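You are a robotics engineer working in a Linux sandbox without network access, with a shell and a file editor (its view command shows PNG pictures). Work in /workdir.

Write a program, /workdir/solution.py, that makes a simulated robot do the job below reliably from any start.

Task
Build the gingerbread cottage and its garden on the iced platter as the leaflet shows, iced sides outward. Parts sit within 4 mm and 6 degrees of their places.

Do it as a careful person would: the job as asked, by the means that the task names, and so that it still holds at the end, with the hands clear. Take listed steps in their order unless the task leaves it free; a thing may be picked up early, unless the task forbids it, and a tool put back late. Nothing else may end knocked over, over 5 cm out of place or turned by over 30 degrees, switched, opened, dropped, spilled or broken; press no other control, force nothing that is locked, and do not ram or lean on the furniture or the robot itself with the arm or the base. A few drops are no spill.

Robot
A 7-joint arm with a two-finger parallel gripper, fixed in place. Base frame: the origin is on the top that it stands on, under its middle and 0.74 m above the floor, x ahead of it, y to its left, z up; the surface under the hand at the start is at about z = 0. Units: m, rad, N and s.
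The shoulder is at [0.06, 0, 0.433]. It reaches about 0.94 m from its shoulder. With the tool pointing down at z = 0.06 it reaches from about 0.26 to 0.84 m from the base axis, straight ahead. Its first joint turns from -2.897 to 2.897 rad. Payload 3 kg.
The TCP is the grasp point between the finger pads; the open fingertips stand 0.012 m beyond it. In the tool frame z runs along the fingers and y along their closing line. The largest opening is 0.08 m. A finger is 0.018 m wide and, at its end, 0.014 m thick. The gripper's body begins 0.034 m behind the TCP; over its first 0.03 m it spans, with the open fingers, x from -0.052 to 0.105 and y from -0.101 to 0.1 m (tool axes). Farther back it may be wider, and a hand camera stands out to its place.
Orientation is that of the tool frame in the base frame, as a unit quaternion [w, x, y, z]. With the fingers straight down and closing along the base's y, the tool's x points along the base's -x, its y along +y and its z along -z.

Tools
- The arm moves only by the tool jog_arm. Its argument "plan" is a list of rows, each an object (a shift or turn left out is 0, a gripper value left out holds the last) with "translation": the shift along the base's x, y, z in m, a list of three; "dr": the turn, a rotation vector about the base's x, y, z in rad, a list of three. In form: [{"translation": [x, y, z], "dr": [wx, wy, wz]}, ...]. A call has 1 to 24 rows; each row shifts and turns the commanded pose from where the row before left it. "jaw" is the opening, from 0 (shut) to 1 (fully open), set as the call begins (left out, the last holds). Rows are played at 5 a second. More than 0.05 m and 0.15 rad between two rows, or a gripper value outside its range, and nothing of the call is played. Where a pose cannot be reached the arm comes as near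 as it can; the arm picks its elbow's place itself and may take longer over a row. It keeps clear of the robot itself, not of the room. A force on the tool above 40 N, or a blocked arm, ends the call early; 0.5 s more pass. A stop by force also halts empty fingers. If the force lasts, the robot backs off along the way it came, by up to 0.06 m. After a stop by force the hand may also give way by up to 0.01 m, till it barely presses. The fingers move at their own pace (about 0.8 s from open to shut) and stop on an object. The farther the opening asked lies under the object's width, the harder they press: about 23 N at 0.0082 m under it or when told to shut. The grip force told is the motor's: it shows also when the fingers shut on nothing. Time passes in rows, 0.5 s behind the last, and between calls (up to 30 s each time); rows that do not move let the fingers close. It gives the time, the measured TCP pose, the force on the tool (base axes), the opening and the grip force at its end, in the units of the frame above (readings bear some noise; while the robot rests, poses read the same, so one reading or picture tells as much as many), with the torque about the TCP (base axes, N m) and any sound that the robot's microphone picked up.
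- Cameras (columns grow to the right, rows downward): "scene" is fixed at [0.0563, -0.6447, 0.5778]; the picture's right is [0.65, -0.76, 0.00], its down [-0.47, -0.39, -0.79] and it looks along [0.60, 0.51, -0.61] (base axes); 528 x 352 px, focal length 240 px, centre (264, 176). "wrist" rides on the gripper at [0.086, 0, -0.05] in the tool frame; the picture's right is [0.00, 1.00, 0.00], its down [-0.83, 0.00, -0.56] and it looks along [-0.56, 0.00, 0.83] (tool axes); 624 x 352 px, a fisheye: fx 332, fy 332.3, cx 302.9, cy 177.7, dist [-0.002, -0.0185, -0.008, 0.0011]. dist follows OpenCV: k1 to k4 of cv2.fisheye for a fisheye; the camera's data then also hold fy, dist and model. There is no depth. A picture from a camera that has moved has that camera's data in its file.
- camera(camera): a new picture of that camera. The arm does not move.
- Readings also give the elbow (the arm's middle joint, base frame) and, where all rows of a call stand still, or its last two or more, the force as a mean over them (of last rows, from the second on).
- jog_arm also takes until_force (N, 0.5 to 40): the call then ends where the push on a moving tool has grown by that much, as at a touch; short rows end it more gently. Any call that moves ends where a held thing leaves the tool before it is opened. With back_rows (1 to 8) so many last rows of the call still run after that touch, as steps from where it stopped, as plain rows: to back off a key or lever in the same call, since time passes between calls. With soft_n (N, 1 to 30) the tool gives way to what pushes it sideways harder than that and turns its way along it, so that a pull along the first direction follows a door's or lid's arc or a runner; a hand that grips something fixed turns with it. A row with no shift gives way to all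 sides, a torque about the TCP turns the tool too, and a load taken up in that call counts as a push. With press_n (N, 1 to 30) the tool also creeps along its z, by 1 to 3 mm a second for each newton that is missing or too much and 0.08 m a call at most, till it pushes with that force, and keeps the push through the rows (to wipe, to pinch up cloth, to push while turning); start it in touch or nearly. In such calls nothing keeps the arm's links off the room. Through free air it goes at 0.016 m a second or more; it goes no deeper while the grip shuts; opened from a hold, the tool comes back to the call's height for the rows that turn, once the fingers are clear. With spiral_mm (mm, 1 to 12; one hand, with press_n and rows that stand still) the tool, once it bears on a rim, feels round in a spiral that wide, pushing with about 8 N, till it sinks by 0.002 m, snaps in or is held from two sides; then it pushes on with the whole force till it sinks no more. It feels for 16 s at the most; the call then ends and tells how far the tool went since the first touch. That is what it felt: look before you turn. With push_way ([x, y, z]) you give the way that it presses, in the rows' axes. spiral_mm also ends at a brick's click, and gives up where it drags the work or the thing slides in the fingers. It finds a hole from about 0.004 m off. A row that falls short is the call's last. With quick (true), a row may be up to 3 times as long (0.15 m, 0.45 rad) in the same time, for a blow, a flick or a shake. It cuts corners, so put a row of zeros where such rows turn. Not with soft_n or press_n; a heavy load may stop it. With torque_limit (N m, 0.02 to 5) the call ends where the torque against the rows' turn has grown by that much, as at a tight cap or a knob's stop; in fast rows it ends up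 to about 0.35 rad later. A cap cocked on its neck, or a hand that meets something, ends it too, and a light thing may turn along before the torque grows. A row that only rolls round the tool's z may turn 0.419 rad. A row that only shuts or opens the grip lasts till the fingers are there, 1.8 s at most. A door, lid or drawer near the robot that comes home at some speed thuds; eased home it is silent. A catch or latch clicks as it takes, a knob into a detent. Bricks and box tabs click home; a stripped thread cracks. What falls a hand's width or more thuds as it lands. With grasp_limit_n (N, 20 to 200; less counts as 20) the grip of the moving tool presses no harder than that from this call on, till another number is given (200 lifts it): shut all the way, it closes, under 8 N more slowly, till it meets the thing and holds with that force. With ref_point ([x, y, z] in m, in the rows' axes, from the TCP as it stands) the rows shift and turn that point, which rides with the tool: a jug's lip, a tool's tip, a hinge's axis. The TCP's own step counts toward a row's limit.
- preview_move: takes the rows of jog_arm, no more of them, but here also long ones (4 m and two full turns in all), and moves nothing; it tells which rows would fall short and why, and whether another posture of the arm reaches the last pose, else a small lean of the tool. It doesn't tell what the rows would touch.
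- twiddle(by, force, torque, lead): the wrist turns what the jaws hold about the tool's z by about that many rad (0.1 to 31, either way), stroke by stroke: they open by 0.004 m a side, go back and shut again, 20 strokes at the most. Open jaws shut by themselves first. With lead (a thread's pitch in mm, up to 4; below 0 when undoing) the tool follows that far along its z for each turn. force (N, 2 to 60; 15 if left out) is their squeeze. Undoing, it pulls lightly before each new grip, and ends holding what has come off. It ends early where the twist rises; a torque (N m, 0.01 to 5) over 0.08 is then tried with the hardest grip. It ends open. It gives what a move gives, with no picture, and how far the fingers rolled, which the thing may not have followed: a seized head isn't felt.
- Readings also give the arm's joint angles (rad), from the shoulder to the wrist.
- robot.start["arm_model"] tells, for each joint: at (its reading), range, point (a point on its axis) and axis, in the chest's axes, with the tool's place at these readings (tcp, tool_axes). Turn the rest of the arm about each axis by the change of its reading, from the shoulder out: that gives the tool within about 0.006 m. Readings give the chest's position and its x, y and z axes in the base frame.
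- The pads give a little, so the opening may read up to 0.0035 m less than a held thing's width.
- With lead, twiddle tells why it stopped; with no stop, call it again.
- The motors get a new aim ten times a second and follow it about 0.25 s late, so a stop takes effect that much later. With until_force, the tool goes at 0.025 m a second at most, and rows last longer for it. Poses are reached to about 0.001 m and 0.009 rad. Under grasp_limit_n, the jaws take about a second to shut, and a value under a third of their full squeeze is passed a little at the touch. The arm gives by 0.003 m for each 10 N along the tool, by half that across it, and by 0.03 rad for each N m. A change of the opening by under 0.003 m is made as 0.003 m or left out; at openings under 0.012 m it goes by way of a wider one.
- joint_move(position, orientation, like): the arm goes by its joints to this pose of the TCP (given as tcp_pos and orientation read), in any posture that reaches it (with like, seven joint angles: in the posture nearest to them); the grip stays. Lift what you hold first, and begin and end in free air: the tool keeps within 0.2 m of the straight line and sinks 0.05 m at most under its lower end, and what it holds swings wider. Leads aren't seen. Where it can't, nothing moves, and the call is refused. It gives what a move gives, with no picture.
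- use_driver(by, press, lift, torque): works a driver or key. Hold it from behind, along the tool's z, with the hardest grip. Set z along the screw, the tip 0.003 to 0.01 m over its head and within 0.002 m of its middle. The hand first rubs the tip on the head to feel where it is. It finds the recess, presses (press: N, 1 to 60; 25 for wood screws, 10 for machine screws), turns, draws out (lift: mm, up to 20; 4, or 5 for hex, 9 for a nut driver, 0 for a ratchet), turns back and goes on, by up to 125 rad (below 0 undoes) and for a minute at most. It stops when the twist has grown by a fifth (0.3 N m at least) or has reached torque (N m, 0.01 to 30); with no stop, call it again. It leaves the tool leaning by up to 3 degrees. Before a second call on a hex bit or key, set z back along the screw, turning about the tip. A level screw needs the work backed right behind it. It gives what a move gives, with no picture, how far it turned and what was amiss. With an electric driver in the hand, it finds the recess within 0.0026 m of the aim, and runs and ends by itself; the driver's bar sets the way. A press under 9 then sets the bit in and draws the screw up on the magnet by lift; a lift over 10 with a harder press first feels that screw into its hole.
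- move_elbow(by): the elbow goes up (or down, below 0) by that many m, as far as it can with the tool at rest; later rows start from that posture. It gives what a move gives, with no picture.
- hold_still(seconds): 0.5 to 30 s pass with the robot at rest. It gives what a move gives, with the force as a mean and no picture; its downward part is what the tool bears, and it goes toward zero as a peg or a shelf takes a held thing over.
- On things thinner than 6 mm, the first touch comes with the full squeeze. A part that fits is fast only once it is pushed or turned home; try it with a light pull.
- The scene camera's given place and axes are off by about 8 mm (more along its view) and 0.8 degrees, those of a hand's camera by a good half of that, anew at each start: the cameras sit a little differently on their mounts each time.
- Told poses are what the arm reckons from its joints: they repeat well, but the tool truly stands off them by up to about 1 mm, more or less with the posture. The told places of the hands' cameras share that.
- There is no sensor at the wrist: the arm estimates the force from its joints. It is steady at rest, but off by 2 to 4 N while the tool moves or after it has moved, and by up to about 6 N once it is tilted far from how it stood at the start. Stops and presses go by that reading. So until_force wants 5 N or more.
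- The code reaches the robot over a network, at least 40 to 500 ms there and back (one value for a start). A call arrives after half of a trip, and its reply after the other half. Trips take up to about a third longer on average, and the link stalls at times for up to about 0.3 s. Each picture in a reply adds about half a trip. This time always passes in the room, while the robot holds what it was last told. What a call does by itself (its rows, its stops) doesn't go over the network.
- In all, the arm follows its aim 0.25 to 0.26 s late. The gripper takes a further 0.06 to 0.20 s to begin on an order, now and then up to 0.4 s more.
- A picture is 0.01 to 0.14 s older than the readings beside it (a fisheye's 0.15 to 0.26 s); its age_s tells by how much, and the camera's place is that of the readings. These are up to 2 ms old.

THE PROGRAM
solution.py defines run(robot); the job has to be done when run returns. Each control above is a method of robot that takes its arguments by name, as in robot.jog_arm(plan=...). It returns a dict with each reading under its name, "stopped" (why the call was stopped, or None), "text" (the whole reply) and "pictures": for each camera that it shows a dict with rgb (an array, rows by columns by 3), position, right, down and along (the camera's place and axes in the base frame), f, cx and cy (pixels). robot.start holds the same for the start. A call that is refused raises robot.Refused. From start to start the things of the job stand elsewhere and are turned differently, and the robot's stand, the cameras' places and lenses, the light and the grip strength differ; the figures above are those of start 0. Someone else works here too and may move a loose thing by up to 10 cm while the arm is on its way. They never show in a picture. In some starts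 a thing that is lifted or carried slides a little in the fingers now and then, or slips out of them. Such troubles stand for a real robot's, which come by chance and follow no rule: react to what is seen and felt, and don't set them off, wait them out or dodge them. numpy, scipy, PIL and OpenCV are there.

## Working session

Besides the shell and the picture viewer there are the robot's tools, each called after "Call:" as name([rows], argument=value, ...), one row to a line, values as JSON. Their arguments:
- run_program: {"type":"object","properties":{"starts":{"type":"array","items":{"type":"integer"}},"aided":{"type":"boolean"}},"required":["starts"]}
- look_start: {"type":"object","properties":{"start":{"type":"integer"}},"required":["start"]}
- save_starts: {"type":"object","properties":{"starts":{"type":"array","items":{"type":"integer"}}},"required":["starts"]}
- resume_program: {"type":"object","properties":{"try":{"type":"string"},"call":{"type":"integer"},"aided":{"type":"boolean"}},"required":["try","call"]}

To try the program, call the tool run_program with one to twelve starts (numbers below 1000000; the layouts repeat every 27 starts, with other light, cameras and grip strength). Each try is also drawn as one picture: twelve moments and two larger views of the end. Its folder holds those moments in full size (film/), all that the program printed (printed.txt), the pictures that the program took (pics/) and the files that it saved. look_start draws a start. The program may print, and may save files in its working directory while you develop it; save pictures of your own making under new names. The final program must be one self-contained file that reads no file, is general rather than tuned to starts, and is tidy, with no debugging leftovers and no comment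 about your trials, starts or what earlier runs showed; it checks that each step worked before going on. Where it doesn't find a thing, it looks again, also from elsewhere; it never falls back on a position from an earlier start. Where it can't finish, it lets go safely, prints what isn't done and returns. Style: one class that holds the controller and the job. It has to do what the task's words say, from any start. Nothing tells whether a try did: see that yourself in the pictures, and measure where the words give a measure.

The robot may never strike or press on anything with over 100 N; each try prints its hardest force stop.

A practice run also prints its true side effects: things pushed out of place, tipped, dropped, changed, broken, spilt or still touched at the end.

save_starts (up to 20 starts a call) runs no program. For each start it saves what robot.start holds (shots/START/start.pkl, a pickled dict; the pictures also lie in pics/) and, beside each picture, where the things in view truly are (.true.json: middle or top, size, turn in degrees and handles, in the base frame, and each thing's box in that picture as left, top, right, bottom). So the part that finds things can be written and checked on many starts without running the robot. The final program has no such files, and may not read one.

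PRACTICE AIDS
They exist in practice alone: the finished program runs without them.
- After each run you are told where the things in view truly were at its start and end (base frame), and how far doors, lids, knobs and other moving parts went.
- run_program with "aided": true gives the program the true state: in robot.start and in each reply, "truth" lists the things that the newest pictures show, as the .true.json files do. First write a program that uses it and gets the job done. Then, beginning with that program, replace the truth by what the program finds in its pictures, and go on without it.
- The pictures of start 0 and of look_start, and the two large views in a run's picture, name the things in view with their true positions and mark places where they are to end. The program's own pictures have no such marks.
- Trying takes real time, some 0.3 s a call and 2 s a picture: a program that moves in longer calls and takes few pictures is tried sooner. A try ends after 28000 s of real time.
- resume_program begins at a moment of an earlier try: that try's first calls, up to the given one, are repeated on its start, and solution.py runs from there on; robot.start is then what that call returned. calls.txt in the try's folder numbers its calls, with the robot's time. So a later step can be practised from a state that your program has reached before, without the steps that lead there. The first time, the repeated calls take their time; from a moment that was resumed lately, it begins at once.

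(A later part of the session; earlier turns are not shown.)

```bash
cd /workdir; cat src/a_head.py; cat src/c_kit.py
```

```text
"""Builds the gingerbread cottage and its garden on the iced platter.

Lengths are in mm, poses are 4 x 4 matrices in the base frame.  Every part is a union of
convex solids; the same model serves to find it in the hand camera's pictures, to keep the
hand clear of it and to check where it sits.  A part's frame has its origin in the middle of
its foot, x out of its iced face, y along its foot and z up.  The platter's frame has its
origin on the table under its middle, x toward the garden front and y along its long side.
"""
from collections import Counter
from contextlib import suppress
from functools import lru_cache
from itertools import combinations, product

import cv2
import numpy as np
from scipy import ndimage
from scipy.optimize import least_squares
from scipy.spatial import ConvexHull
from scipy.spatial.transform import Rotation

inv = np.linalg.inv
norm = np.linalg.norm
UP = np.array([0.0, 0.0, 1.0])


class Record:
    """A bundle of named values."""

    def __init__(self, **values):
        self.__dict__.update(values)


def frame(x=0, y=0, z=0, yaw=0, pitch=0, roll=0):
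    pose = np.eye(4)
    pose[:3, :3] = Rotation.from_euler("ZYX", [yaw, pitch, roll], degrees=True).as_matrix()
    pose[:3, 3] = x, y, z
    return pose


def carry_points(pose, points):
    return np.asarray(points) @ pose[:3, :3].T + pose[:3, 3]


def shifted(pose, shift):
    return frame(*shift) @ pose


def twist(step, about=(0, 0, 0)):
    """The motion by step (a shift and a rotation vector) about a point."""
    pose = np.eye(4)
    pose[:3, :3] = cv2.Rodrigues(np.array(step[3:], float))[0]
    pose[:3, 3] = step[:3] + np.asarray(about) - pose[:3, :3] @ about
    return pose


def turn_between(start, end):
    return Rotation.from_matrix(end[:3, :3] @ start[:3, :3].T).as_rotvec()


def motion(start, end):
    return np.r_[(end - start)[:3, 3], turn_between(start, end)]


def gap(first, second, at=(0, 0, 0)):
    """Distance (mm, at a point of the body) and angle (degrees) between two poses."""
    return (norm(carry_points(first, at) - carry_points(second, at)),
            np.degrees(norm(turn_between(first, second))))


def unit(vectors):
    return vectors / np.maximum(norm(vectors, axis=-1, keepdims=True), 1e-9)


# ---------------------------------------------------------------- shapes

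DOUGH, ICING, GREEN, YELLOW, PINK, WOOD, BOARD, OTHER, PALE = range(9)


def solid(corners, colour, step=2.5):
    """A convex solid: its planes, and points along its edges with the two faces that meet there."""
    hull = ConvexHull(corners)
    edges = []
    for i, neighbours in enumerate(hull.neighbors):
        for k, j in enumerate(neighbours):
            first, second = hull.equations[i, :3], hull.equations[j, :3]
            if i < j and first @ second < 0.9999:
                a, b = hull.points[np.delete(hull.simplices[i], k)]
                count = int(np.ceil(norm(b - a) / step))
                edges += [(a + (b - a) * (n + 0.5) / count, unit(b - a), first, second) for n in range(count)]
    centre = (hull.min_bound + hull.max_bound) / 2
    return Record(planes=np.unique(hull.equations.round(5), axis=0), edges=np.array(edges), colour=colour,
                  corners=hull.points[hull.vertices], low=hull.min_bound, high=hull.max_bound,
                  centre=centre, radius=norm(hull.points - centre, axis=1).max())


def box(xs, ys, zs, colour, step=4):
    return solid(list(product(xs, ys, zs)), colour, step)


def slab(outline, colour=DOUGH, half=4.0, bevel=0.8):
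    """A convex piece of a plate with bevelled edges, from its outline in (y, z)."""
    outline = np.array(outline, float)
    outline = outline[ConvexHull(outline).vertices]
    along = unit(np.roll(outline, -1, 0) - outline)
    after = along[:, ::-1] * [-1, 1]
    before = np.roll(after, 1, 0)
    inset = outline + bevel * (before + after) / (1 + (before * after).sum(1, keepdims=True))
    return solid([(side * x, y, z) for side in (-1, 1) for x, ring in ((half - bevel, outline), (half, inset))
                  for y, z in ring], colour)


def turned(profile, colour, at=(0, 0, 0), sides=16):
    """A solid of revolution about z, from (radius, z) pairs."""
    angles = np.arange(sides) * 2 * np.pi / sides
    return solid([(r * np.cos(a) + at[0], r * np.sin(a) + at[1], z + at[2]) for r, z in profile for a in angles], colour)


def mirrored(*outlines):
    return [slab([(side * y, z) for y, z in outline]) for outline in outlines for side in (-1, 1)]


def rectangle(y0, y1, z0, z1):
    return [(y0, z0), (y1, z0), (y1, z1), (y0, z1)]


def depth_inside(solids, points):
    """How deep points lie in a union of solids (below zero: about how far outside)."""
    return np.max([-(points @ s.planes[:, :3].T + s.planes[:, 3]).max(-1) for s in solids], axis=0)


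def shape(solids):
    edges = np.concatenate([s.edges for s in solids])
    colours = np.concatenate([np.full(len(s.edges), s.colour) for s in solids])
    corners = np.concatenate([s.corners for s in solids])
    low, high = corners.min(0), corners.max(0)
    cloud = np.r_[corners, edges[:, 0]]
    cloud = cloud[np.unique(np.round(cloud / 2), axis=0, return_index=True)[1]]
    return Record(solids=solids, edges=edges, colours=colours, corners=corners, cloud=cloud, low=low, high=high,
                  centre=(low + high) / 2, radius=norm(high - low) / 2)


def clearance(movers, obstacles, enough):
    """The least distance between two lists of bodies, up to enough."""
    for mover, obstacle in product(movers, obstacles):
        apart = norm(centre_of(mover) - centre_of(obstacle)) - mover.shape.radius - obstacle.shape.radius
        for one, other in ((mover, obstacle), (obstacle, mover)) if apart < enough else ():
            points = carry_points(inv(other.pose) @ one.pose, one.shape.cloud)
            points = points[((points > other.shape.low - enough) & (points < other.shape.high + enough)).all(1)]
            if len(points):
                low, high = points.min(0) - max(enough, 0), points.max(0) + max(enough, 0)
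                near = [s for s in other.shape.solids if (s.high > low).all() and (s.low < high).all()]
                enough = min(enough, -depth_inside(near, points).max()) if near else enough
    return enough


def centre_of(body):
    return carry_points(body.pose, body.shape.centre)


def gable(door):
    middle = [slab([(-35.3, 45), (35.3, 45), (35.3, 82.7), (0, 118), (-35.3, 82.7)])]
    sides = mirrored([(44.7, 0), (62, 0), (62, 56), (44.7, 73.3)], [(60, 51), (70.3, 61.3), (65, 66.6), (54.7, 56.3)])
    if door:
        return shape(middle + sides + mirrored(rectangle(13, 62, 0, 32), rectangle(13, 35.3, 0, 60),
                                               [(13, 34), (20, 34), (20, 50), (2, 50), (2, 45)]))
    return shape(middle + sides + [slab(rectangle(-62, 62, 0, 32)), slab(rectangle(-35.3, 35.3, 0, 60))])


def wall():
    return shape([slab(rectangle(-58, 58, 34, 66)), slab(rectangle(-33.3, 33.3, 0, 66))] + mirrored(rectangle(42.7, 58, 0, 66)))


def tree(forked):
    crown = [(28 * np.cos(a), 60 + 28 * np.sin(a)) for a in np.radians(np.linspace(-80.3, 80.3, 13))]
    sides = mirrored(crown[:-1] + [(7, 87), (4.7, 85)], rectangle(4.7, 12, 0, 45), [(4.7, 0), (22, 0), (22, 10), (12, 20), (4.7, 20)])
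    bridge = rectangle(-12, 12, 0, 43) if forked else [(-12, 45), (12, 45), (12, 84), (4.7, 87.6), (-4.7, 87.6), (-12, 84)]
    return shape(sides + [slab(bridge)])


def fence():
    pickets = [slab([(y - 7.5, 0), (y + 7.5, 0), (y + 7.5, 29.5), (y, 38.5), (y - 7.5, 29.5)]) for y in (-22.5, -7.5, 7.5, 22.5)]
    return shape(pickets + [slab(rectangle(-30, 30, 0, 29.5))])


HEAD = 55.0  # from a lollipop's tip to the middle of its head
RIM, PLAY = 12.0, 0.7  # how high its hole holds it, and how much wider that is than its stick


def lollipop(colour):
    head = [(13 * np.sin(a), HEAD + 13 * np.cos(a)) for a in np.radians(np.arange(0, 360, 45))]
    return shape([slab(head, colour, half=3.3), turned([(1.3, 0), (2.5, 3), (2.5, 45)], ICING)])


def candy_stick():
    angles = np.radians(np.arange(0, 360, 15))
    return shape([solid([(6 * np.sin(a), y, 6 + 6 * np.cos(a)) for y in (-60, 60) for a in angles], ICING)])


def rails(half):
    return shape([solid([(side * x, y, z) for y in (-half, half) for x, z in ((4.7, 0), (4.7, 10), (12.7, 10), (12.7, 0))],
                        WOOD) for side in (-1, 1)])


SOCKETS = [(-63, -45, 66.2), (13, -45, 66.2), (-40, 100, 26.1), (73, -95, 34.2), (73, 5, 34.2)]
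GUMDROPS = [(60, 75), (40, 118)]
BOARD_TOP, PLATTER_TOP = 12.0, 24.0
BEADS = np.array([(x + dx, y + end * (half - dy), 26.8) for x, y, half in SOCKETS for end in (-1, 1)
                  for dx, dy in [(side * 8.1, 6.5 + 4.3 * k) for side in (-1, 1) for k in range(3)]
                  + [(5.1 * k, 0) for k in (-1, 0, 1)]])


def platter():
    bead = [(3.65 * np.cos(a), 5.6 * np.sin(a)) for a in np.radians([-30, 0, 25, 50, 75])]
    return shape([box((-95, 95), (-140, 140), (BOARD_TOP, PLATTER_TOP), WOOD)]
                 + [turned(bead, ICING, at, 10) for at in BEADS]
                 + [turned([(11, 24), (11, 38)], GREEN, (x, y, 0), 24) for x, y in GUMDROPS])


FINGERTIP = 12.0  # how far the fingers reach beyond the TCP


@lru_cache(maxsize=None)
def fingers(opening):
    return shape([solid([(x * wide, side * (opening / 2 + y), z) for x in (-1, 1)
                         for wide, thick, z in ((9, 14, FINGERTIP), (11, 24, -34)) for y in (0, thick)], OTHER)
                  for side in (-1, 1)])


PALM = shape([box(xs, (-half, half), zs, OTHER, 8) for xs, half, zs in (
    ((-26, 26), 101, (-64, -34)), ((-33, 33), 101, (-110, -64)), ((-52, 105), 13, (-64, -34)),
    ((60, 105), 35, (-90, -34)), ((-55, 70), 50, (-270, -64)))])
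ARM_LINK = shape([turned([(40, -55), (70, -20), (70, 20), (40, 55)], OTHER, sides=6)])
LEAFLET_ROOM = shape([solid([(x, y, z) for y in (-300, 350) for x, z in ((-137, 0), (-271, 268), (-420, 268), (-420, 0))],
                            OTHER, 15)])


# ---------------------------------------------------------------- the kit and the leaflet's steps

def grip(at, along, closing, width):
    """A way to hold a part: the tool's pose in the part's frame, and the width between the pads."""
    pose = frame(*at)
    pose[:3, :3] = np.array([np.cross(closing, along), closing, along]).T
    return Record(pose=pose, width=width, by_faces=abs(closing[0]) > 0.9)


def face_grips(spots, width=8):
    """Grips on the two faces, from (y, z, lean of the fingers in the part's plane)."""
    return [grip((0, mirror * y, z), np.array([0, mirror * np.sin(np.radians(lean)), -np.cos(np.radians(lean))]),
                 np.array([side, 0, 0]), width)
            for y, z, lean in spots for mirror in ((1, -1) if y or lean else (1,)) for side in (1, -1)]


def rim_grips(y, z, toward, width, leans=(45, 35, 55, 0)):
    """Grips across the rim for a part that lies flat: the fingers lean toward a direction in its plane and end at (y, z)."""
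    grips, toward = [], np.array([0, *toward])
    for lean, face, side in product(np.radians(leans), (1, -1), (1, -1)):
        out = np.array([face, 0, 0])
        along, ahead = toward * np.sin(lean) - out * np.cos(lean), toward * np.cos(lean) + out * np.sin(lean)
        heel = [0, y, z] - 3.2 * out - toward * 7.2 / max(np.tan(lean), 0.4)
        grips.append(grip(heel + 9 * ahead - FINGERTIP * along, along, side * np.cross(out, toward), width))
    return grips


def kind(body_shape, grips, count=1, colour=DOUGH, two_faced=True, rack=None, rolls=(0,)):
    """A kind of part; rolls are the turns in its own plane at which it stands in a rack."""
    return Record(shape=body_shape, grips=grips, count=count, colour=colour, two_faced=two_faced, rack=rack, rolls=rolls)


GABLE_GRIPS = (face_grips([(0, 98, 0), (0, 98, 20), (-10, 90, 40), (-25, 70, 65)]) + rim_grips(0, 74.5, (0, -1), 70.6)
               + rim_grips(52, 33.3, (-1, 0), 66.6, [0]) + rim_grips(-52, 33.3, (1, 0), 66.6, [0]))
TREE_GRIPS = (face_grips([(-16, 72, 0), (-16, 72, 15), (-16, 72, 30), (-16, 68, 50)]) + rim_grips(0, 52, (0, -1), 56)
              + rim_grips(5, 52.5, (0.57, -0.82), 56, [0]) + rim_grips(-5, 52.5, (-0.57, -0.82), 56, [0]))
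LOLLIPOP_GRIPS = (face_grips([(0, 57, lean) for lean in (0, 15, 25, 35, 50)], 6.6) + rim_grips(0, 47, (0, -1), 26)
                  + rim_grips(0, 24, (0, -1), 5, [0]))
LONG_RACK, SHORT_RACK = rails(56), rails(26)
HOLDER = shape([turned([(10, 0), (10, 16)], WOOD)])
KINDS = {
    "door gable": kind(gable(True), GABLE_GRIPS, two_faced=False, rack=LONG_RACK),
    "heart gable": kind(gable(False), GABLE_GRIPS, two_faced=False, rack=LONG_RACK),
    "wall": kind(wall(), face_grips([(0, 60, 0), (0, 60, 20), (-50, 55, 45), (-50, 50, 65)])
                 + rim_grips(-15, 33, (1, 0), 66) + rim_grips(15, 33, (-1, 0), 66),
                 2, two_faced=False, rack=LONG_RACK, rolls=(0, 90, -90)),
    "roof": kind(shape([slab(rectangle(-60, 60, 0, 81))]),
                 face_grips([(0, 73, 0), (0, 73, 20), (-59, 55, 42), (-59, 55, 55), (-59, 45, 70)]),
                 2, two_faced=False, rack=LONG_RACK, rolls=(0, 90, -90)),
    "candy stick": kind(candy_stick(), face_grips([(0, 13.5, 0), (0, 14.5, 15), (0, 15.5, 30)], 12), colour=ICING),
    "forked tree": kind(tree(True), TREE_GRIPS, rack=SHORT_RACK),
    "arched tree": kind(tree(False), TREE_GRIPS, rack=SHORT_RACK),
    "fence": kind(fence(), face_grips([(-8, 29, 0), (-8, 30, 15), (-22, 33, 28), (-20, 29, 40), (-20, 27, 50), (-20, 27, 60)])
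                  + rim_grips(0, 13, (0, -1), 60) + rim_grips(9, 19.2, (1, 0), 38.5, [0]), 2, rack=SHORT_RACK),
    "yellow lollipop": kind(lollipop(YELLOW), LOLLIPOP_GRIPS, colour=YELLOW, rack=HOLDER),
    "pink lollipop": kind(lollipop(PINK), LOLLIPOP_GRIPS, colour=PINK, rack=HOLDER),
}
LOOK_ALIKES = [{"door gable", "heart gable"}, {"forked tree", "arched tree"}]


def rolled_upright(stick):
    """The pose of a round stick, rolled about its length till its z points up."""
    pose, across = np.eye(4), unit(np.cross(stick.pose[:3, 1], UP))
    pose[:3] = np.array([across, stick.pose[:3, 1], np.cross(across, stick.pose[:3, 1]), centre_of(stick)]).T
    return pose @ frame(*-stick.shape.centre)


def place(name, pose, depth, way=UP, above=(0, 0, 0)):
    """Where a part belongs.  It comes in against way, is guided for the last depth mm,
    and first lands by above (in its own axes) off its place."""
    return Record(name=name, pose=pose, depth=depth, way=np.array(way), above=np.array(above))


def roof_place(side):
    pose = frame(-25, -45 + side * 60.8, 86.8, yaw=90 * side, pitch=-45)
    return place("roof", pose, 10, pose[:3, 0], (0, 0, 3))


LEAFLET = [
    place("door gable", frame(13, -45, PLATTER_TOP), 9),
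    place("heart gable", frame(-63, -45, PLATTER_TOP, yaw=180), 9),
    place("wall", frame(-25, -5, PLATTER_TOP, yaw=90), 83),
    place("wall", frame(-25, -85, PLATTER_TOP, yaw=-90), 83),
    roof_place(-1),
    roof_place(1),
    place("candy stick", frame(-25, -45, 144, yaw=90), 8),
    place("forked tree", frame(-40, 100, PLATTER_TOP), 9),
    place("arched tree", frame(-40, 100, PLATTER_TOP, yaw=90), 88),
    place("fence", frame(73, 5, PLATTER_TOP), 9),
    place("fence", frame(73, -95, PLATTER_TOP), 9),
    place("yellow lollipop", frame(*GUMDROPS[0], PLATTER_TOP), 14),
    place("pink lollipop", frame(*GUMDROPS[1], PLATTER_TOP), 14),
]
```

```bash
cd /workdir; cat src/b_cam.py; cat src/c_search.py
```

```text
# ---------------------------------------------------------------- pictures

def make_view(picture, mount):
    """A hand camera picture with its lens and its pose, corrected by the camera's mounting error."""
    u, _, v = np.linalg.svd(np.array([picture["right"], picture["down"], picture["along"]]).T)
    told = frame(*np.array(picture["position"]) * 1000)
    told[:3, :3] = u @ v
    return Record(told=told, pose=told @ mount, rgb=np.asarray(picture["rgb"]),
                  focal=np.array([picture["f"], picture.get("fy", picture["f"])]),
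                  middle=np.array([picture["cx"], picture["cy"]]), lens=np.r_[np.array(picture["dist"])[::-1], 1])


def project(view, points):
    local = (points - view.pose[:3, 3]) @ view.pose[:3, :3]
    radius = np.maximum(np.hypot(local[..., 0], local[..., 1]), 1e-9)
    angle = np.minimum(np.arctan2(radius, local[..., 2]), 1.45)
    return local[..., :2] * (angle * np.polyval(view.lens, angle * angle) / radius)[..., None] * view.focal + view.middle


def rays_of(view, pixels):
    flat = (pixels - view.middle) / view.focal
    angle = bent = norm(flat, axis=-1)
    for _ in range(6):
        angle = bent / np.polyval(view.lens, np.minimum(angle, 1.45) ** 2)
    return np.concatenate([unit(flat) * np.sin(angle)[..., None], np.cos(angle)[..., None]], -1) @ view.pose[:3, :3].T


def in_picture(view, pixels, border=3):
    return ((pixels > border) & (pixels < np.array(view.rgb.shape[1::-1]) - 1 - border)).all(-1)


def read(image, pixels):
    return ndimage.map_coordinates(image, [pixels[..., 1], pixels[..., 0]], float, order=1, mode="nearest")


def cast(eye, rays, bodies):
    """Distance to, body index of and colour of what each ray meets first."""
    depth, owner, colour = np.full(len(rays), np.inf), np.full(len(rays), -1), np.full(len(rays), OTHER)

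    def passing(origin, directions, ball):
        toward = ball.centre - origin
        return np.flatnonzero(directions @ toward > np.sqrt(toward @ toward - ball.radius ** 2)
                              if norm(toward) > ball.radius else np.ones(len(directions), bool))

    for index, body in enumerate(bodies):
        origin, local = carry_points(inv(body.pose), eye), rays @ body.pose[:3, :3]
        near = passing(origin, local, body.shape)
        local = local[near]
        for piece in body.shape.solids if len(near) else []:
            some = passing(origin, local, piece)
            if len(some):
                rate = local[some] @ piece.planes[:, :3].T
                reach = -(piece.planes[:, :3] @ origin + piece.planes[:, 3]) / np.where(rate == 0, 1e-12, rate)
                enter, leave = np.where(rate < 0, reach, 0).max(1), np.where(rate >= 0, reach, np.inf).min(1)
                hit = (enter < leave) & (enter < depth[near[some]])
                which = near[some[hit]]
                depth[which], owner[which], colour[which] = enter[hit], index, piece.colour
    return depth, owner, colour


def render(view, bodies, step=2):
    """What the model expects at every step-th pixel."""
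    rows, columns = view.rgb.shape[:2]
    pixels = np.stack(np.meshgrid(np.arange(0, columns, step), np.arange(0, rows, step)), -1)
    layers = cast(view.pose[:3, 3], rays_of(view, pixels.reshape(-1, 2)), bodies)
    return [layer.reshape(pixels.shape[:2]) for layer in layers]


def ramp(value, low, high):
    return np.clip((value - low) / (high - low), 0, 1)


def classify(view, board_colour):
    """Adds to a view how much each pixel looks like each colour of the kit, judged against the board.

    BOARD and PALE tell dough and icing from the board by hue alone, which also holds in the shade.
    """
    view.tone = (cv2.GaussianBlur(np.float32(view.rgb), (0, 0), 0.7) + 2) / np.float32(board_colour + 2)
    red, blue = (np.log(view.tone[..., k] / view.tone[..., 1]) for k in (0, 2))
    green = ramp(-red, 0.02, 0.2) * ramp(-blue, 0.1, 0.35)
    foliage = np.minimum(cv2.dilate(green, np.ones((7, 7))), ramp(-blue, 0.15, 0.35))
    view.like = {BOARD: np.maximum(ramp(red, 0.08, 0.33), foliage), PALE: ramp(red + blue, 0.05, 0.22), GREEN: green,
                 DOUGH: np.maximum(ramp(red, 0.46, 0.58) * ramp(-blue, 0.18, 0.38), foliage),
                 ICING: ramp(-red, -0.45, -0.3) * ramp(np.log(view.tone[..., 2]), -0.5, 0.7),
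                 YELLOW: ramp(-blue, 0.5, 0.85) * ramp(-red, -0.56, -0.46) * ramp(red, 0.1, 0.25),
                 PINK: ramp(red, 0.45, 0.65) * ramp(blue, 0.12, 0.3)}
    return view


def outline_of(view, body, bodies):
    """The body's silhouette points that stand out against what lies behind them."""
    eye = view.pose[:3, 3]
    edges = body.shape.edges @ body.pose[:3, :3].T
    sight = edges[:, 0] + body.pose[:3, 3] - eye
    keep = ((edges[:, 2] * sight).sum(1) * (edges[:, 3] * sight).sum(1) < 0) & (body.shape.colours < WOOD)
    edges, sight, colours = edges[keep], sight[keep], body.shape.colours[keep]
    normal = np.cross(edges[:, 1], unit(sight))
    keep = (norm(normal, axis=1) > 0.25) & in_picture(view, project(view, eye + sight))
    edges, sight, colours, normal = edges[keep], sight[keep], colours[keep], unit(normal[keep])
    normal *= np.sign((normal * (edges[:, 2] + edges[:, 3])).sum(1))[:, None]
    distance = norm(sight, axis=1)
    aside = normal * distance[:, None] / view.focal[0]
    depth, _, colour = cast(eye, unit(np.r_[sight - 0.3 * aside, sight + 2 * aside]), bodies)
    depth, behind = depth.reshape(2, -1), colour.reshape(2, -1)[1]
    keep = (depth[0] > distance - 10) & (depth[1] > distance - 0.5) & (behind != colours)
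    colours = np.select([behind != BOARD, colours == DOUGH, colours == ICING], [colours, BOARD, PALE], colours)
    return eye + sight[keep], normal[keep], edges[keep, 1], colours[keep]


def match_outline(view, body, bodies, reach):
    """Looks for the silhouette in the picture, up to reach pixels across it."""
    points, normal, tangent, colours = outline_of(view, body, bodies)
    pixels = project(view, points)
    across = unit(project(view, points + 0.1 * tangent) - pixels)[:, ::-1] * [1, -1]
    scale = ((project(view, points + 0.1 * normal) - pixels) * across).sum(1) / 0.1
    across, scale = across * np.sign(scale)[:, None], abs(scale)
    steps = np.arange(-reach - 2, reach + 2.01, 0.5)
    lines = pixels[:, None] + steps[:, None] * across[:, None]
    like = np.zeros(lines.shape[:2])
    for colour in np.unique(colours):
        like[colours == colour] = read(view.like[colour], lines[colours == colour])
    tone = np.stack([read(view.tone[..., k], lines) for k in range(3)], -1)
    drop = np.clip(like[:, :-6] - like[:, 6:], 0, 1)
    sharp = norm(tone[:, 2:-4] - tone[:, 4:-2], axis=-1) * np.minimum(drop, 0.4)
    steps = steps[3:-3]
    best = np.clip((drop * np.sqrt(sharp) * np.exp(-0.5 * (steps / reach) ** 2)).argmax(1), 2, len(steps) - 3)
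    rows = np.arange(len(best))
    best = np.clip(best - 2 + sharp[rows[:, None], best[:, None] + np.arange(-2, 3)].argmax(1), 1, len(steps) - 2)
    a, b, c = (sharp[rows, best + k] for k in (-1, 0, 1))
    offset = steps[best] + np.clip(0.25 * (a - c) / np.minimum(a - 2 * b + c, -1e-9), -0.5, 0.5)
    found = (drop[rows, best] > 0.25) & (b >= a) & (b >= c)
    return Record(points=points[found], normal=normal[found], scale=scale[found], offset=offset[found],
                  expected=len(points), all=pixels)


def hand_in(view):
    return Record(shape=view.fingers, pose=view.pose @ view.to_tool)


def fit(views, free, scenery, reaches=(6, 4, 3, 2), drift=(1.0, 0.002)):
    """Moves the free bodies till their silhouettes lie on the pictures' edges.

    free lists (body, slack): the body may give by about slack (mm and rad along its own axes).
    Each view may give by drift, as the arm's told pose is a little off.  Notes in each body how
    many of its silhouette points should show, and how many and what share of them then lie on an edge.
    """
    first_view = 6 * len(free)
    slack = np.concatenate([give for _, give in free] + [np.repeat(drift, 3)] * len(views))
    total = np.zeros(len(slack))
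    for reach in reaches:
        rows, offsets = [], []
        for k, view in enumerate(views):
            bodies = scenery + [body for body, _ in free] + [hand_in(view)]
            for i, (body, _) in enumerate(free):
                seen = match_outline(view, body, bodies, reach)
                pull = seen.normal * seen.scale[:, None]

                def moving(axes, about):
                    return np.c_[pull @ axes, np.cross(seen.points - about, pull) @ axes]

                row = np.zeros((len(pull), len(slack)))
                row[:, 6 * i:6 * i + 6] = moving(body.pose[:3, :3], centre_of(body))
                row[:, first_view + 6 * k:first_view + 6 * k + 6] = -moving(view.pose[:3, :3], view.pose[:3, 3])
                rows.append(row)
                offsets.append(seen.offset)
        rows, offsets = np.concatenate(rows) * slack, np.concatenate(offsets)
        step = np.zeros(len(slack))
        for spread in np.geomspace(reach, max(0.6, reach / 5), 8):
            weighted = rows.T / (1 + ((offsets - rows @ step) / spread) ** 2) ** 2 / 2
            step = np.linalg.solve(weighted @ rows + np.eye(len(slack)), weighted @ offsets - total)
        total += step
        step = (step * slack).reshape(-1, 6)
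        for (body, _), move in zip(free, step):
            body.pose = body.pose @ twist(move, body.shape.centre)
        for view, move in zip(views, step[len(free):]):
            view.pose = view.pose @ twist(move)
    for body, _ in free:
        seen = [match_outline(view, body, scenery + [b for b, _ in free] + [hand_in(view)], 3) for view in views]
        body.matched, body.expected = sum((abs(s.offset) < 1.2).sum() for s in seen), sum(s.expected for s in seen)
        body.share = body.matched / max(1, body.expected)


# ---------------------------------------------------------------- searching

def spot_platter(view):
    """The platter's rough pose from the pattern of its icing beads, and how well that fits."""
    cell, count, half = 4.0, 150, 42
    white = np.float32(view.rgb.min(-1)) + 2
    white = ramp(cv2.GaussianBlur(white, (0, 0), 1) / cv2.GaussianBlur(white, (0, 0), 10), 1.2, 2).astype(np.float32)
    steps = np.arange(-count, count + 1) * cell
    xs, ys = np.meshgrid(steps + view.pose[0, 3], steps + view.pose[1, 3], indexing="ij")
    pixels = project(view, np.stack([xs, ys, np.full_like(xs, 29)], -1))
    top_view = cv2.GaussianBlur((read(white, pixels) * in_picture(view, pixels)).astype(np.float32), (0, 0), 1)
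    best = (0, None)
    for yaw in range(0, 360, 2):
        pattern = np.zeros((2 * half + 1, 2 * half + 1), np.float32)
        np.add.at(pattern, tuple((np.round(carry_points(frame(yaw=yaw), BEADS)[:, :2] / cell).astype(int) + half).T), 1)
        pattern = cv2.GaussianBlur(pattern, (0, 0), 1.2)
        score = cv2.matchTemplate(top_view, pattern, cv2.TM_CCOEFF_NORMED)
        score *= cv2.matchTemplate(top_view, pattern, cv2.TM_CCORR) > 0.1 * pattern.sum()
        i, j = np.unravel_index(score.argmax(), score.shape)
        if score[i, j] > best[0]:
            best = (score[i, j], frame(xs[i + half, j + half], ys[i + half, j + half], 0, yaw))
    return best


def board_colour_in(view, platter_pose):
    beside = [(x, y, BOARD_TOP) for x in range(-80, 81, 10) for y in (-160, 160)] + [(115, y, BOARD_TOP) for y in range(-130, 131, 10)]
    pixels = project(view, carry_points(platter_pose, beside))
    return np.array([np.median(read(view.rgb[..., k], pixels[in_picture(view, pixels)])) for k in range(3)])


def colour_masks(view):
    """Which pixels may show a part of each colour."""
    red = np.log(view.tone[..., 0] / view.tone[..., 1])
    dough = view.like[DOUGH] > 0.3
    dough |= ndimage.binary_closing(dough, np.ones((9, 9))) & (view.like[BOARD] > 0.5)
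    white = (view.like[PALE] > 0.4) & (view.tone[..., 2] > 0.6) & (red < 0.27)
    masks = {DOUGH: dough, ICING: white, YELLOW: view.like[YELLOW] > 0.3, PINK: view.like[PINK] > 0.3}
    return {colour: cv2.dilate(cv2.morphologyEx(mask.astype(np.uint8), cv2.MORPH_CLOSE, np.ones((5, 5))), np.ones((2, 2)))
            for colour, mask in masks.items()}


def carve(views, known, leaflet, corner, size, cell=3.0):
    """For each colour, the cells of a box that look so from all sides and are not explained by known bodies."""
    counts = np.ceil(np.array(size) / cell).astype(int)
    points = carry_points(np.float32(corner), np.indices(counts, np.float32).reshape(3, -1).T * cell)
    colours = (DOUGH, ICING, YELLOW, PINK)
    misses, fresh = np.zeros((2, len(colours), len(points)), np.int8)
    for view in views:
        depth, owner, shown = render(view, known + [hand_in(view)])
        backed = (owner >= 0) & (render(view, [leaflet])[0] > depth)
        depth = ndimage.minimum_filter(depth, 3)
        masks = colour_masks(view)
        explained = [ndimage.binary_dilation(np.isin(shown, (colour, GREEN)) | ~backed, iterations=2) for colour in colours]
        for alive in np.array_split(np.flatnonzero((misses < 2).any(0)), 16):
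            pixels = project(view, points[alive])
            alive, (us, vs) = alive[in_picture(view, pixels)], np.round(pixels[in_picture(view, pixels)]).astype(int).T
            seen = norm(points[alive] - view.pose[:3, 3], axis=1) < depth[vs // 2, us // 2] + 2
            for k, colour in enumerate(colours):
                misses[k, alive] += seen & (masks[colour][vs, us] == 0)
                fresh[k, alive] += seen & (masks[colour][vs, us] > 0) & ~explained[k][vs // 2, us // 2]
    full = np.float32((misses == 0) & (fresh >= 2)) + np.float32((misses == 1) & (fresh >= 4)) / 2
    grids = [np.pad(grid.reshape(counts)[1:-2, 1:-2, 1:-2], (1, 2)) for grid in full]
    return Record(corner=corner, cell=cell, grids=dict(zip(colours, grids)))


@lru_cache(maxsize=None)
def probes(name):
    """Points in a part's middle plane: inside it, with their colours, and just outside its outline."""
    body = KINDS[name].shape
    step = 2 if len(body.solids) < 3 and KINDS[name].colour != DOUGH else 3
    points = np.array([(0, y, z) for y in np.arange(-78, 79, step) for z in np.arange(-9, 129, step)], float)
    depths = np.array([depth_inside([s], points) for s in body.solids])
    inside, outside = np.flatnonzero(depths.max(0) > 1.5), np.flatnonzero((depths.max(0) < -2.5) & (depths.max(0) > -7))
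    outside = outside[points[outside, 2] > 10] if KINDS[name].rack else outside
    inside, outside = (np.random.default_rng(0).permutation(some)[:110] for some in (inside, outside))
    return points[inside], np.array([s.colour for s in body.solids])[depths.argmax(0)[inside]], points[outside]


def seek(name, hull, upright, rng, tried=()):
    """The pose in which a part fills the carved cells best, other than the tried ones: a random search that narrows down."""
    inside, colours, outside = probes(name)
    main, centre = KINDS[name].colour, KINDS[name].shape.centre
    grids = {colour: ndimage.uniform_filter(hull.grids[colour], 2, origin=-1) for colour in np.unique(colours)}
    cells = np.argwhere(hull.grids[main] == 1) * hull.cell
    if not len(cells):
        return 0, None

    def filled(colour, points):
        index = (points / hull.cell).astype(int)
        return grids[colour][tuple(np.clip(index[..., k], 0, grids[colour].shape[k] - 1) for k in range(3))].mean(1)

    def rate(turns, places):
        at = lambda points: np.einsum("nij,pj->npi", turns, points - centre, optimize=True) + places[:, None]
        score = np.mean([filled(c, at(inside[colours == c])) for c in grids], axis=0) - filled(main, at(outside))
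        for pose in (inv(hull.corner) @ pose for pose in tried):
            alike = (abs(turns[:, :, 0] @ pose[:3, 0]) > 0.95) & (turns[:, :, 2] @ pose[:3, 2] > 0.95)
            score[alike & (norm(places - carry_points(pose, centre), axis=1) < 20)] = -1
        return score

    count, free = 20000, not upright
    angles = np.c_[rng.uniform(0, 360, count), rng.choice([0, 90, -90, 45, -45], count) + rng.normal(0, 15, count),
                   rng.choice([0, 0, 0, 45, -45, 90, -90, 180], count)]
    turns = Rotation.from_euler("ZYX", angles * (1, free, free), degrees=True)
    places = cells[rng.integers(len(cells), size=count)] - turns.apply(rng.choice(inside[colours == main], count) - centre)
    in_rack = upright and KINDS[name].rack is not None
    if in_rack:
        places[:, 2] = centre[2] + BOARD_TOP
    for spread in np.geomspace(6, 0.7, 12):
        scores = np.concatenate([rate(turns[i:i + 2000].as_matrix(), places[i:i + 2000]) for i in range(0, len(places), 2000)])
        order = np.argsort(-scores)
        distinct = order[np.sort(np.unique(np.round(places[order] / (4 * spread)), axis=0, return_index=True)[1])]
        parents = np.repeat(distinct[:50], 40)
        noise = rng.normal(0, spread, (len(parents), 6)) * [1, 1, not in_rack, free, free, 1]
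        noise[::40] = 0
        turns = Rotation.from_rotvec(noise[:, 3:] / KINDS[name].shape.radius) * turns[parents]
        places = places[parents] + noise[:, :3]
    pose = frame(*places[0])
    pose[:3, :3] = turns[0].as_matrix()
    return scores.max(), hull.corner @ pose @ frame(*-centre)


def erase(hull, body, margin):
    for grid in hull.grids.values():
        cells = np.argwhere(grid > 0)
        near = depth_inside(body.shape.solids, carry_points(inv(body.pose) @ hull.corner, cells * hull.cell)) > -margin
        grid[tuple(cells[near].T)] = 0


def iced_side(part, views, bodies):
    """+1 or -1: which face of a part shows the thin white lines."""
    inside = np.array(list(product([0], np.arange(-55, 56, 2.0), np.arange(14, 112, 2.0))))
    inside = inside[depth_inside(part.shape.solids, inside) > 3.5]
    samples = {1: [], -1: []}
    for view, side in product(views, samples):
        sight = carry_points(part.pose, inside + [4.5 * side, 0, 0]) - view.pose[:3, 3]
        pixels = project(view, view.pose[:3, 3] + sight)
        clear = cast(view.pose[:3, 3], unit(sight), bodies + [hand_in(view)])[0] > norm(sight, axis=1)
        clear &= in_picture(view, pixels) & (unit(sight) @ part.pose[:3, 0] * side < -0.2)
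        blue = view.tone[..., 2]
        samples[side] += list(read(blue / cv2.morphologyEx(blue, cv2.MORPH_OPEN, np.ones((7, 7))), pixels[clear]) > 2.2)
    white = {side: (np.sum(found) + 0.03 * 100) / (len(found) + 100) for side, found in samples.items()}
    return 1 if white[1] >= white[-1] else -1
```

```bash
cd /workdir; cat src/e_dev.py; cat src/e_run.py; cat src/x0.py; cat src/x9.py; cat dev/rp.py
```

```text
import pickle, time, traceback
CAP = 1300
class Proxy:
    def __init__(s, r):
        s.r = r; s.start = r.start; s.Refused = r.Refused; s.n = 0; s.t = 0; s.t0 = time.time(); s.truth = {}; s.last = r.start
        if 'wrist' not in s.start['pictures']: s.start = dict(s.start, pictures=r.camera(camera='wrist')['pictures'])
        s.f = open('log.txt', 'w'); s.calls = open('calls.pkl', 'wb'); s.b = None; pickle.dump(('start', {}, s.start), s.calls)
    def log(s, *a):
        print(f'[{s.n} {s.t:.0f}]', *a, file=s.f, flush=True)
    def __getattr__(s, name):
        def call(**k):
            s.n += 1
            if s.n > CAP or time.time() - s.t0 > 3300: raise SystemExit('cap')
            try: r = getattr(s.r, name)(**k)
            except s.r.Refused as e:
                s.log('REFUSED', name, str(e)[:200]); pickle.dump((name, k, str(e)), s.calls); raise
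            pickle.dump((name, k, r), s.calls); s.calls.flush(); s.t = r.get('t', s.t); s.last = r
            if r['stopped'] or 'heard' in r['text']: s.log('STOP', name, (r['stopped'] or '')[:130], r.get('wrist_force'), [l for l in r['text'].split('\n') if 'heard' in l])
            return r
        return call
def six(M): return np.round(np.r_[M[:3, 3], np.degrees(Rotation.from_matrix(M[:3, :3]).as_rotvec())], 1)
class Dev(CottageBuilder):
    def rel(s, M): return six(inv(s.platter.pose) @ M)
    def true(s, part):
        tr = s.robot.last.get('truth')
        if not tr: return ''
        tr = tr if isinstance(tr, list) else tr['things']
        c = [t for t in tr if all(w in t['name'] for w in part.name.split())]
        if not c: return ''
        t = min(c, key=lambda t: norm(np.array(t['centre']) * 1000 - centre_of(part)))
        return f"true {np.round(carry_points(inv(s.platter.pose), np.array(t['centre']) * 1000))} y{t['yaw']} t{t['tilt']}"
    def calibrate(s):
        r = super().calibrate(); s.robot.log('cal', len(r), six(s.mount), six(s.platter.pose), s.board_colour.round(), s.offset.round(1)); return r
    def recognise(s, views, upright):
        t = time.time(); r = super().recognise(views, upright)
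        for p in r: s.robot.log(' found', p.name, s.rel(p.pose), p.matched, round(p.share, 2), s.true(p))
        s.robot.log('recognise', len(views), upright, round(time.time() - t, 1)); return r
    def plan(s, part, goals):
        t = time.time()
        try: h, g = super().plan(part, goals)
        except Stuck as e: s.robot.log('NOPLAN', part.name, len(s.holds(part, part.pose)), round(time.time() - t, 1)); raise
        s.robot.log('plan', part.name, 'grip', np.round(h.pose[:3, 3]), np.round(h.pose[:3, 2], 2), h.pose[:3, 1], 'goal', s.rel(g.pose), round(time.time() - t, 1)); return h, g
    def locate(s, part, views):
        P = part.pose
        try: super().locate(part, views)
        finally: s.robot.log(' meas', part.name, s.rel(part.pose), 'd', six(inv(P) @ part.pose), part.matched, round(part.share, 2), 'arm', np.round((s.tool - s.told)[:3, 3], 1), s.true(part))
    def swing_to(s, goal, joints):
        if s.held: s.robot.log(' SWING with part')
        return super().swing_to(goal, joints)
    def pick(s, part, hold):
        super().pick(part, hold)
        if s.robot.last['gripper_force'] > 23 or not hold.by_faces: s.robot.log(' GRIPF', s.robot.last['gripper_force'], s.opening, s.true(part))
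    def put_back(s, part):
        s.robot.log('PUTBACK', part.name); super().put_back(part)
    def find_again(s, part):
        s.robot.log('LOST', part.name); super().find_again(part)
    def let_go(s, p, hold):
        if s.held: s.robot.log(' release', s.rel(p.pose), s.robot.last.get('wrist_force'), 'arm', np.round((s.tool - s.told)[:3, 3], 1), s.platter.matched, s.true(p))
        super().let_go(p, hold)
    def review(s, views):
        was = [bool(p.place) for p in s.parts]; super().review(views)
        s.robot.log('REVIEW', ' '.join(f"{p.name[:4]}:{getattr(p, 'share', 0):.2f}/{getattr(p, 'expected', 0)}" + ('' if p.found else '!LOST') + ('!OFF' if w and not p.place else '') for p, w in zip(s.parts, was)))
        s.robot.hold_still(seconds=0.5)
    def advance(s, target):
        try: super().advance(target)
        except (Stuck, Dropped) as e: s.robot.log('TROUBLE', repr(e)); raise
def run(robot):
    np.set_printoptions(suppress=True, linewidth=200); t = time.time(); P = Proxy(robot); b = Dev(P)
    try: b.build()
    except BaseException: P.log(traceback.format_exc()); print('EXC')
    P.log('end', round(time.time() - t))


def run(robot):
    CottageBuilder(robot).build()

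RACK=[('door gable',-5,-285),('heart gable',-85,-285),('wall',0,250),('wall',80,250),('roof',80,-285),('roof',160,-285),('candy stick',165,0),('forked tree',-85,210),('arched tree',-85,315),('fence',160,210),('fence',160,315),('yellow lollipop',0,360),('pink lollipop',80,360)]
def nominal(b):
    W=b.platter.pose
    b.parts=[Record(name=m,shape=KINDS[m].shape,pose=W@frame(x,y,21 if 'stick' in m else 12),found=True,place=None,grip=None,views=[]) for m,x,y in RACK]
    for p in b.parts: p.home=p.pose
    b.racks=[Record(shape=KINDS[p.name].rack,pose=p.pose.copy(),name=p.name) for p in b.parts if KINDS[p.name].rack]
def tr(P,name):
    t=P.last['truth']; t=t if isinstance(t,list) else t['things']; c=[x for x in t if all(w in x['name'] for w in name.split())]
    return c[0] if c else {'tilt':-1}

def run(robot):
    np.set_printoptions(suppress=True, linewidth=200); P = Proxy(robot); b = Dev(P)
    b.find_platter(); b.calibrate(); nominal(b); rng=np.random.default_rng(int(abs(b.mount[0,3])*1e4)); t0=time.time()
    for k in ('yellow lollipop','pink lollipop'): KINDS[k].grips=KINDS[k].grips[:2]
    fails=0; k=11; n=0; W=b.platter.pose; spot=0
    def T():
        t=tr(P,part.name); return t['tilt']
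    while time.time()-t0<1300 and fails<5 and P.n<1250:
        part=b.parts[k]
        try:
            if not part.found:
                t=tr(P,part.name); h=G@frame(z=8); z=unit(np.array(t['centre'])*1000-h[:3,3])
                if t['tilt']>25 or z[2]<.9: break
                x=unit(np.cross(h[:3,1],z)); h[:3,:3]=np.array([x,np.cross(z,x),z]).T; part.pose=h@frame(z=-8); part.found=True
            target=LEAFLET[11+spot]; G=W@target.pose
            goals=[place(part.name,G@frame(yaw=y),14) for y in (0,180)]
            hold,goal=b.plan(part,goals); b.measure(part,hold); lean=b.rel(part.pose)[3:5]; b.pick(part,hold); o0=b.opening; n+=1
            press=.6; cage=float(rng.choice([1.5,2.8])); th=float(rng.choice([1.,2.5])); pre=float(rng.choice([.3,.8])); H=float(rng.choice([2.6,3.6])); s=rng.choice([-1,1])
            tool=lambda h: shifted(goal.pose,UP*h)@inv(part.in_hand)
            rest=lambda h,x=0: shifted(goal.pose@frame(x)@frame(s*pre,0,RIM,pitch=s*th)@frame(z=-RIM),UP*h)@inv(part.in_hand)
            b.travel(tool(25)); i=P.n+1; b.register([b.look()]); b.follow([tool(17)],5); b.follow([tool(2)],2,until_force=10)
            b.follow([rest(1.5)],1); b.follow([rest(-press)],1); e=six(inv(rest(0)@part.in_hand)@b.tool@part.in_hand); r=[T()]
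            b.held=None; b.follow([],jaw=(o0+cage)/80); b.follow([]); r.append(T()); gp=b.opening-o0-.6
            d=H+gp/2-(pre+43*np.radians(th)); b.follow([rest(0,s*d)],.4); r.append(T())
            b.follow([],jaw=26/80); part.pose=b.tool@part.in_hand; b.follow([b.tool@frame(z=-35)],8); r.append(T())
            try: b.measure(part,hold)
            finally:
                m=np.degrees(np.arccos(part.pose[2,2])).round(1); ax=np.degrees(goal.pose[:3,:2].T@part.pose[:3,2])*[s,1]
                P.log('TRIAL',th,pre,H,round(gp,1),'|',round(e[0]*s,1),*e[1:3],'|',round(o0,1),'|',*r,'|',*ax.round().astype(int),'F' if n==1 else '')
            part.views=[]
        except (Stuck,Dropped) as e:
            P.log('TROUBLE',repr(e)); fails+=1
            if b.held: break
import sys,pickle,time,glob
exec(open('/workdir/dev/lib.py').read())
def six(M): return np.round(np.r_[M[:3, 3], np.degrees(Rotation.from_matrix(M[:3, :3]).as_rotvec())], 1)
from mont import mont,bright
np.set_printoptions(precision=2,suppress=True,linewidth=200)
def load(run):
    f=open(glob.glob(f'/workdir/runs/{run}*/calls.pkl')[0],'rb'); out=[]
    while True:
        try: out.append(pickle.load(f))
        except EOFError: return out
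def things(tr): return tr if isinstance(tr,list) else tr['things']
def rebuild(C,upto=None):
    """builder with calibration from the first calls; returns builder and {call index: view}"""
    class R:
        start=C[0][2]; Refused=Exception
    if 'wrist' not in R.start['pictures']:
        i=[c[0] for c in C].index('camera'); R.start=dict(C[i-1][2],pictures=C[i][2]['pictures'],arm_model=R.start['arm_model'])
    b=CottageBuilder(R); cams=[i for i,c in enumerate(C) if c[0]=='camera']; st={'k':0}
    def prev(i):
        while C[i][0]=='camera' or isinstance(C[i][2],str): i-=1
        return C[i][2]
    def cam(camera):
        return C[st['i']][2]
    R.camera=staticmethod(cam); look0=b.look
    def at(i):
        st['i']=i; b.note(prev(i)); return look0()
    def look():
        st['k']+=1; return at(cams[st['k']-1])
    b.look=look; b.travel=lambda *a,**k:None; b.follow=lambda *a,**k:True; b.set_jaws=lambda *a:None
    b.find_platter(); b.cal=b.calibrate(); b.at=at; b.cams=cams; b.st=st
    return b
def overlay(v,bodies,scen=[],k=3,crop=None,reach=3,pad=12):
    im=cv2.resize(bright(v.rgb),None,fx=k,fy=k,interpolation=cv2.INTER_CUBIC); allp=[]
    for b in bodies:
        s=match_outline(v,b,scen+bodies+[hand_in(v)],reach); allp.append(s.all)
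        for p in s.all: cv2.circle(im,tuple(np.round((p+.5)*k-.5).astype(int)),1,(0,0,255),-1)
        for p,o in zip(project(v,s.points),s.offset): cv2.circle(im,tuple(np.round((p+.5)*k-.5).astype(int)),1,(0,255,255) if abs(o)<0.7 else (255,0,255) if o>0 else (255,255,0),-1)
    if crop is None:
        a=np.concatenate(allp); crop=np.r_[np.maximum(a.min(0)-pad,0),a.max(0)+pad].astype(int) if len(a) else (0,0,50,50)
    return im[crop[1]*k:crop[3]*k,crop[0]*k:crop[2]*k][::-1,::-1]
def pack(ims,width=1900,fn='/workdir/v.png'):
    rows=[[]]
    for i in ims:
        if sum(j.shape[1]+4 for j in rows[-1])+i.shape[1]>width and rows[-1]: rows.append([])
        rows[-1].append(i)
    out=[]
    for r in rows:
        h=max(i.shape[0] for i in r); o=np.hstack([np.pad(i,((0,h-i.shape[0]+4),(0,4),(0,0))) for i in r])[:,:width]; out.append(np.pad(o,((0,0),(0,width-o.shape[1]),(0,0))))
    cv2.imwrite(fn,np.vstack(out)[:,:,::-1])
def pics(C,idx,cols=3,k=1): mont([bright(C[i][2]['pictures']['wrist']['rgb'][::-1,::-1]) for i in idx],cols,k=k,labels=idx)
def tool_of(r):
    M=frame(*np.array(r['tcp_pos'])*1000); M[:3,:3]=Rotation.from_quat(np.roll(r['orientation'],-1)).as_matrix(); return M
def track(C,name,a,b):
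    last=None
    for i in range(a,min(b,len(C))):
        n,k,r=C[i]
        if isinstance(r,str) or 'tcp_pos' not in r: continue
        T=tool_of(r); c=[t for t in things(r['truth']) if name in t['name']]
        if not c: continue
        t=min(c,key=lambda t:norm(np.array(t['centre'])*1000-T[:3,3])); p=np.array(t['centre'])*1000
        print(i,r['t'],np.round(T[:3,3],1),'op',round(r['opening']*1000,1),'in tool',np.round(carry_points(inv(T),p),1),t['yaw'],t['tilt'],'F',r['wrist_force'],'S' if r['stopped'] else '')
LAYS={0:(520,235,0),1:(420,335,0),2:(520,185,0),4:(498.5,-95.5,-45),9:(470,285,0),22:(470,235,0)}
for a,bs in{0:(10,14,17,18,24,25),1:(7,),2:(3,8,11,13,15,16,19,20,21,26),4:(5,6,12),22:(23,)}.items():
    for b in bs: LAYS[b]=LAYS[a]
def WOF(run): x,y,a=LAYS[int(run.split('start')[1])%27]; return frame(x,y,0,a)
RACK=[('door gable',-5,-285),('heart gable',-85,-285),('wall',0,250),('wall',80,250),('roof',80,-285),('roof',160,-285),('candy stick',165,0),('forked tree',-85,210),('arched tree',-85,315),('fence',160,210),('fence',160,315),('yellow lollipop',0,360),('pink lollipop',80,360)]
def nominal(b,n):
    W=b.platter.pose
    b.parts=[Record(name=m,shape=KINDS[m].shape,pose=W@frame(x,y,21 if 'stick' in m else 12),found=True,place=None,grip=None,views=[]) for m,x,y in RACK]
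    b.racks=[Record(shape=KINDS[p.name].rack,pose=p.pose.copy(),name=p.name) for p in b.parts if KINDS[p.name].rack]
    for p,tg in zip(b.parts[:n],LEAFLET): p.pose=W@tg.pose; p.place=tg
    for p,(m,x,y) in zip(b.parts,RACK): p.home=W@frame(x,y,21 if 'stick' in m else 12)
```

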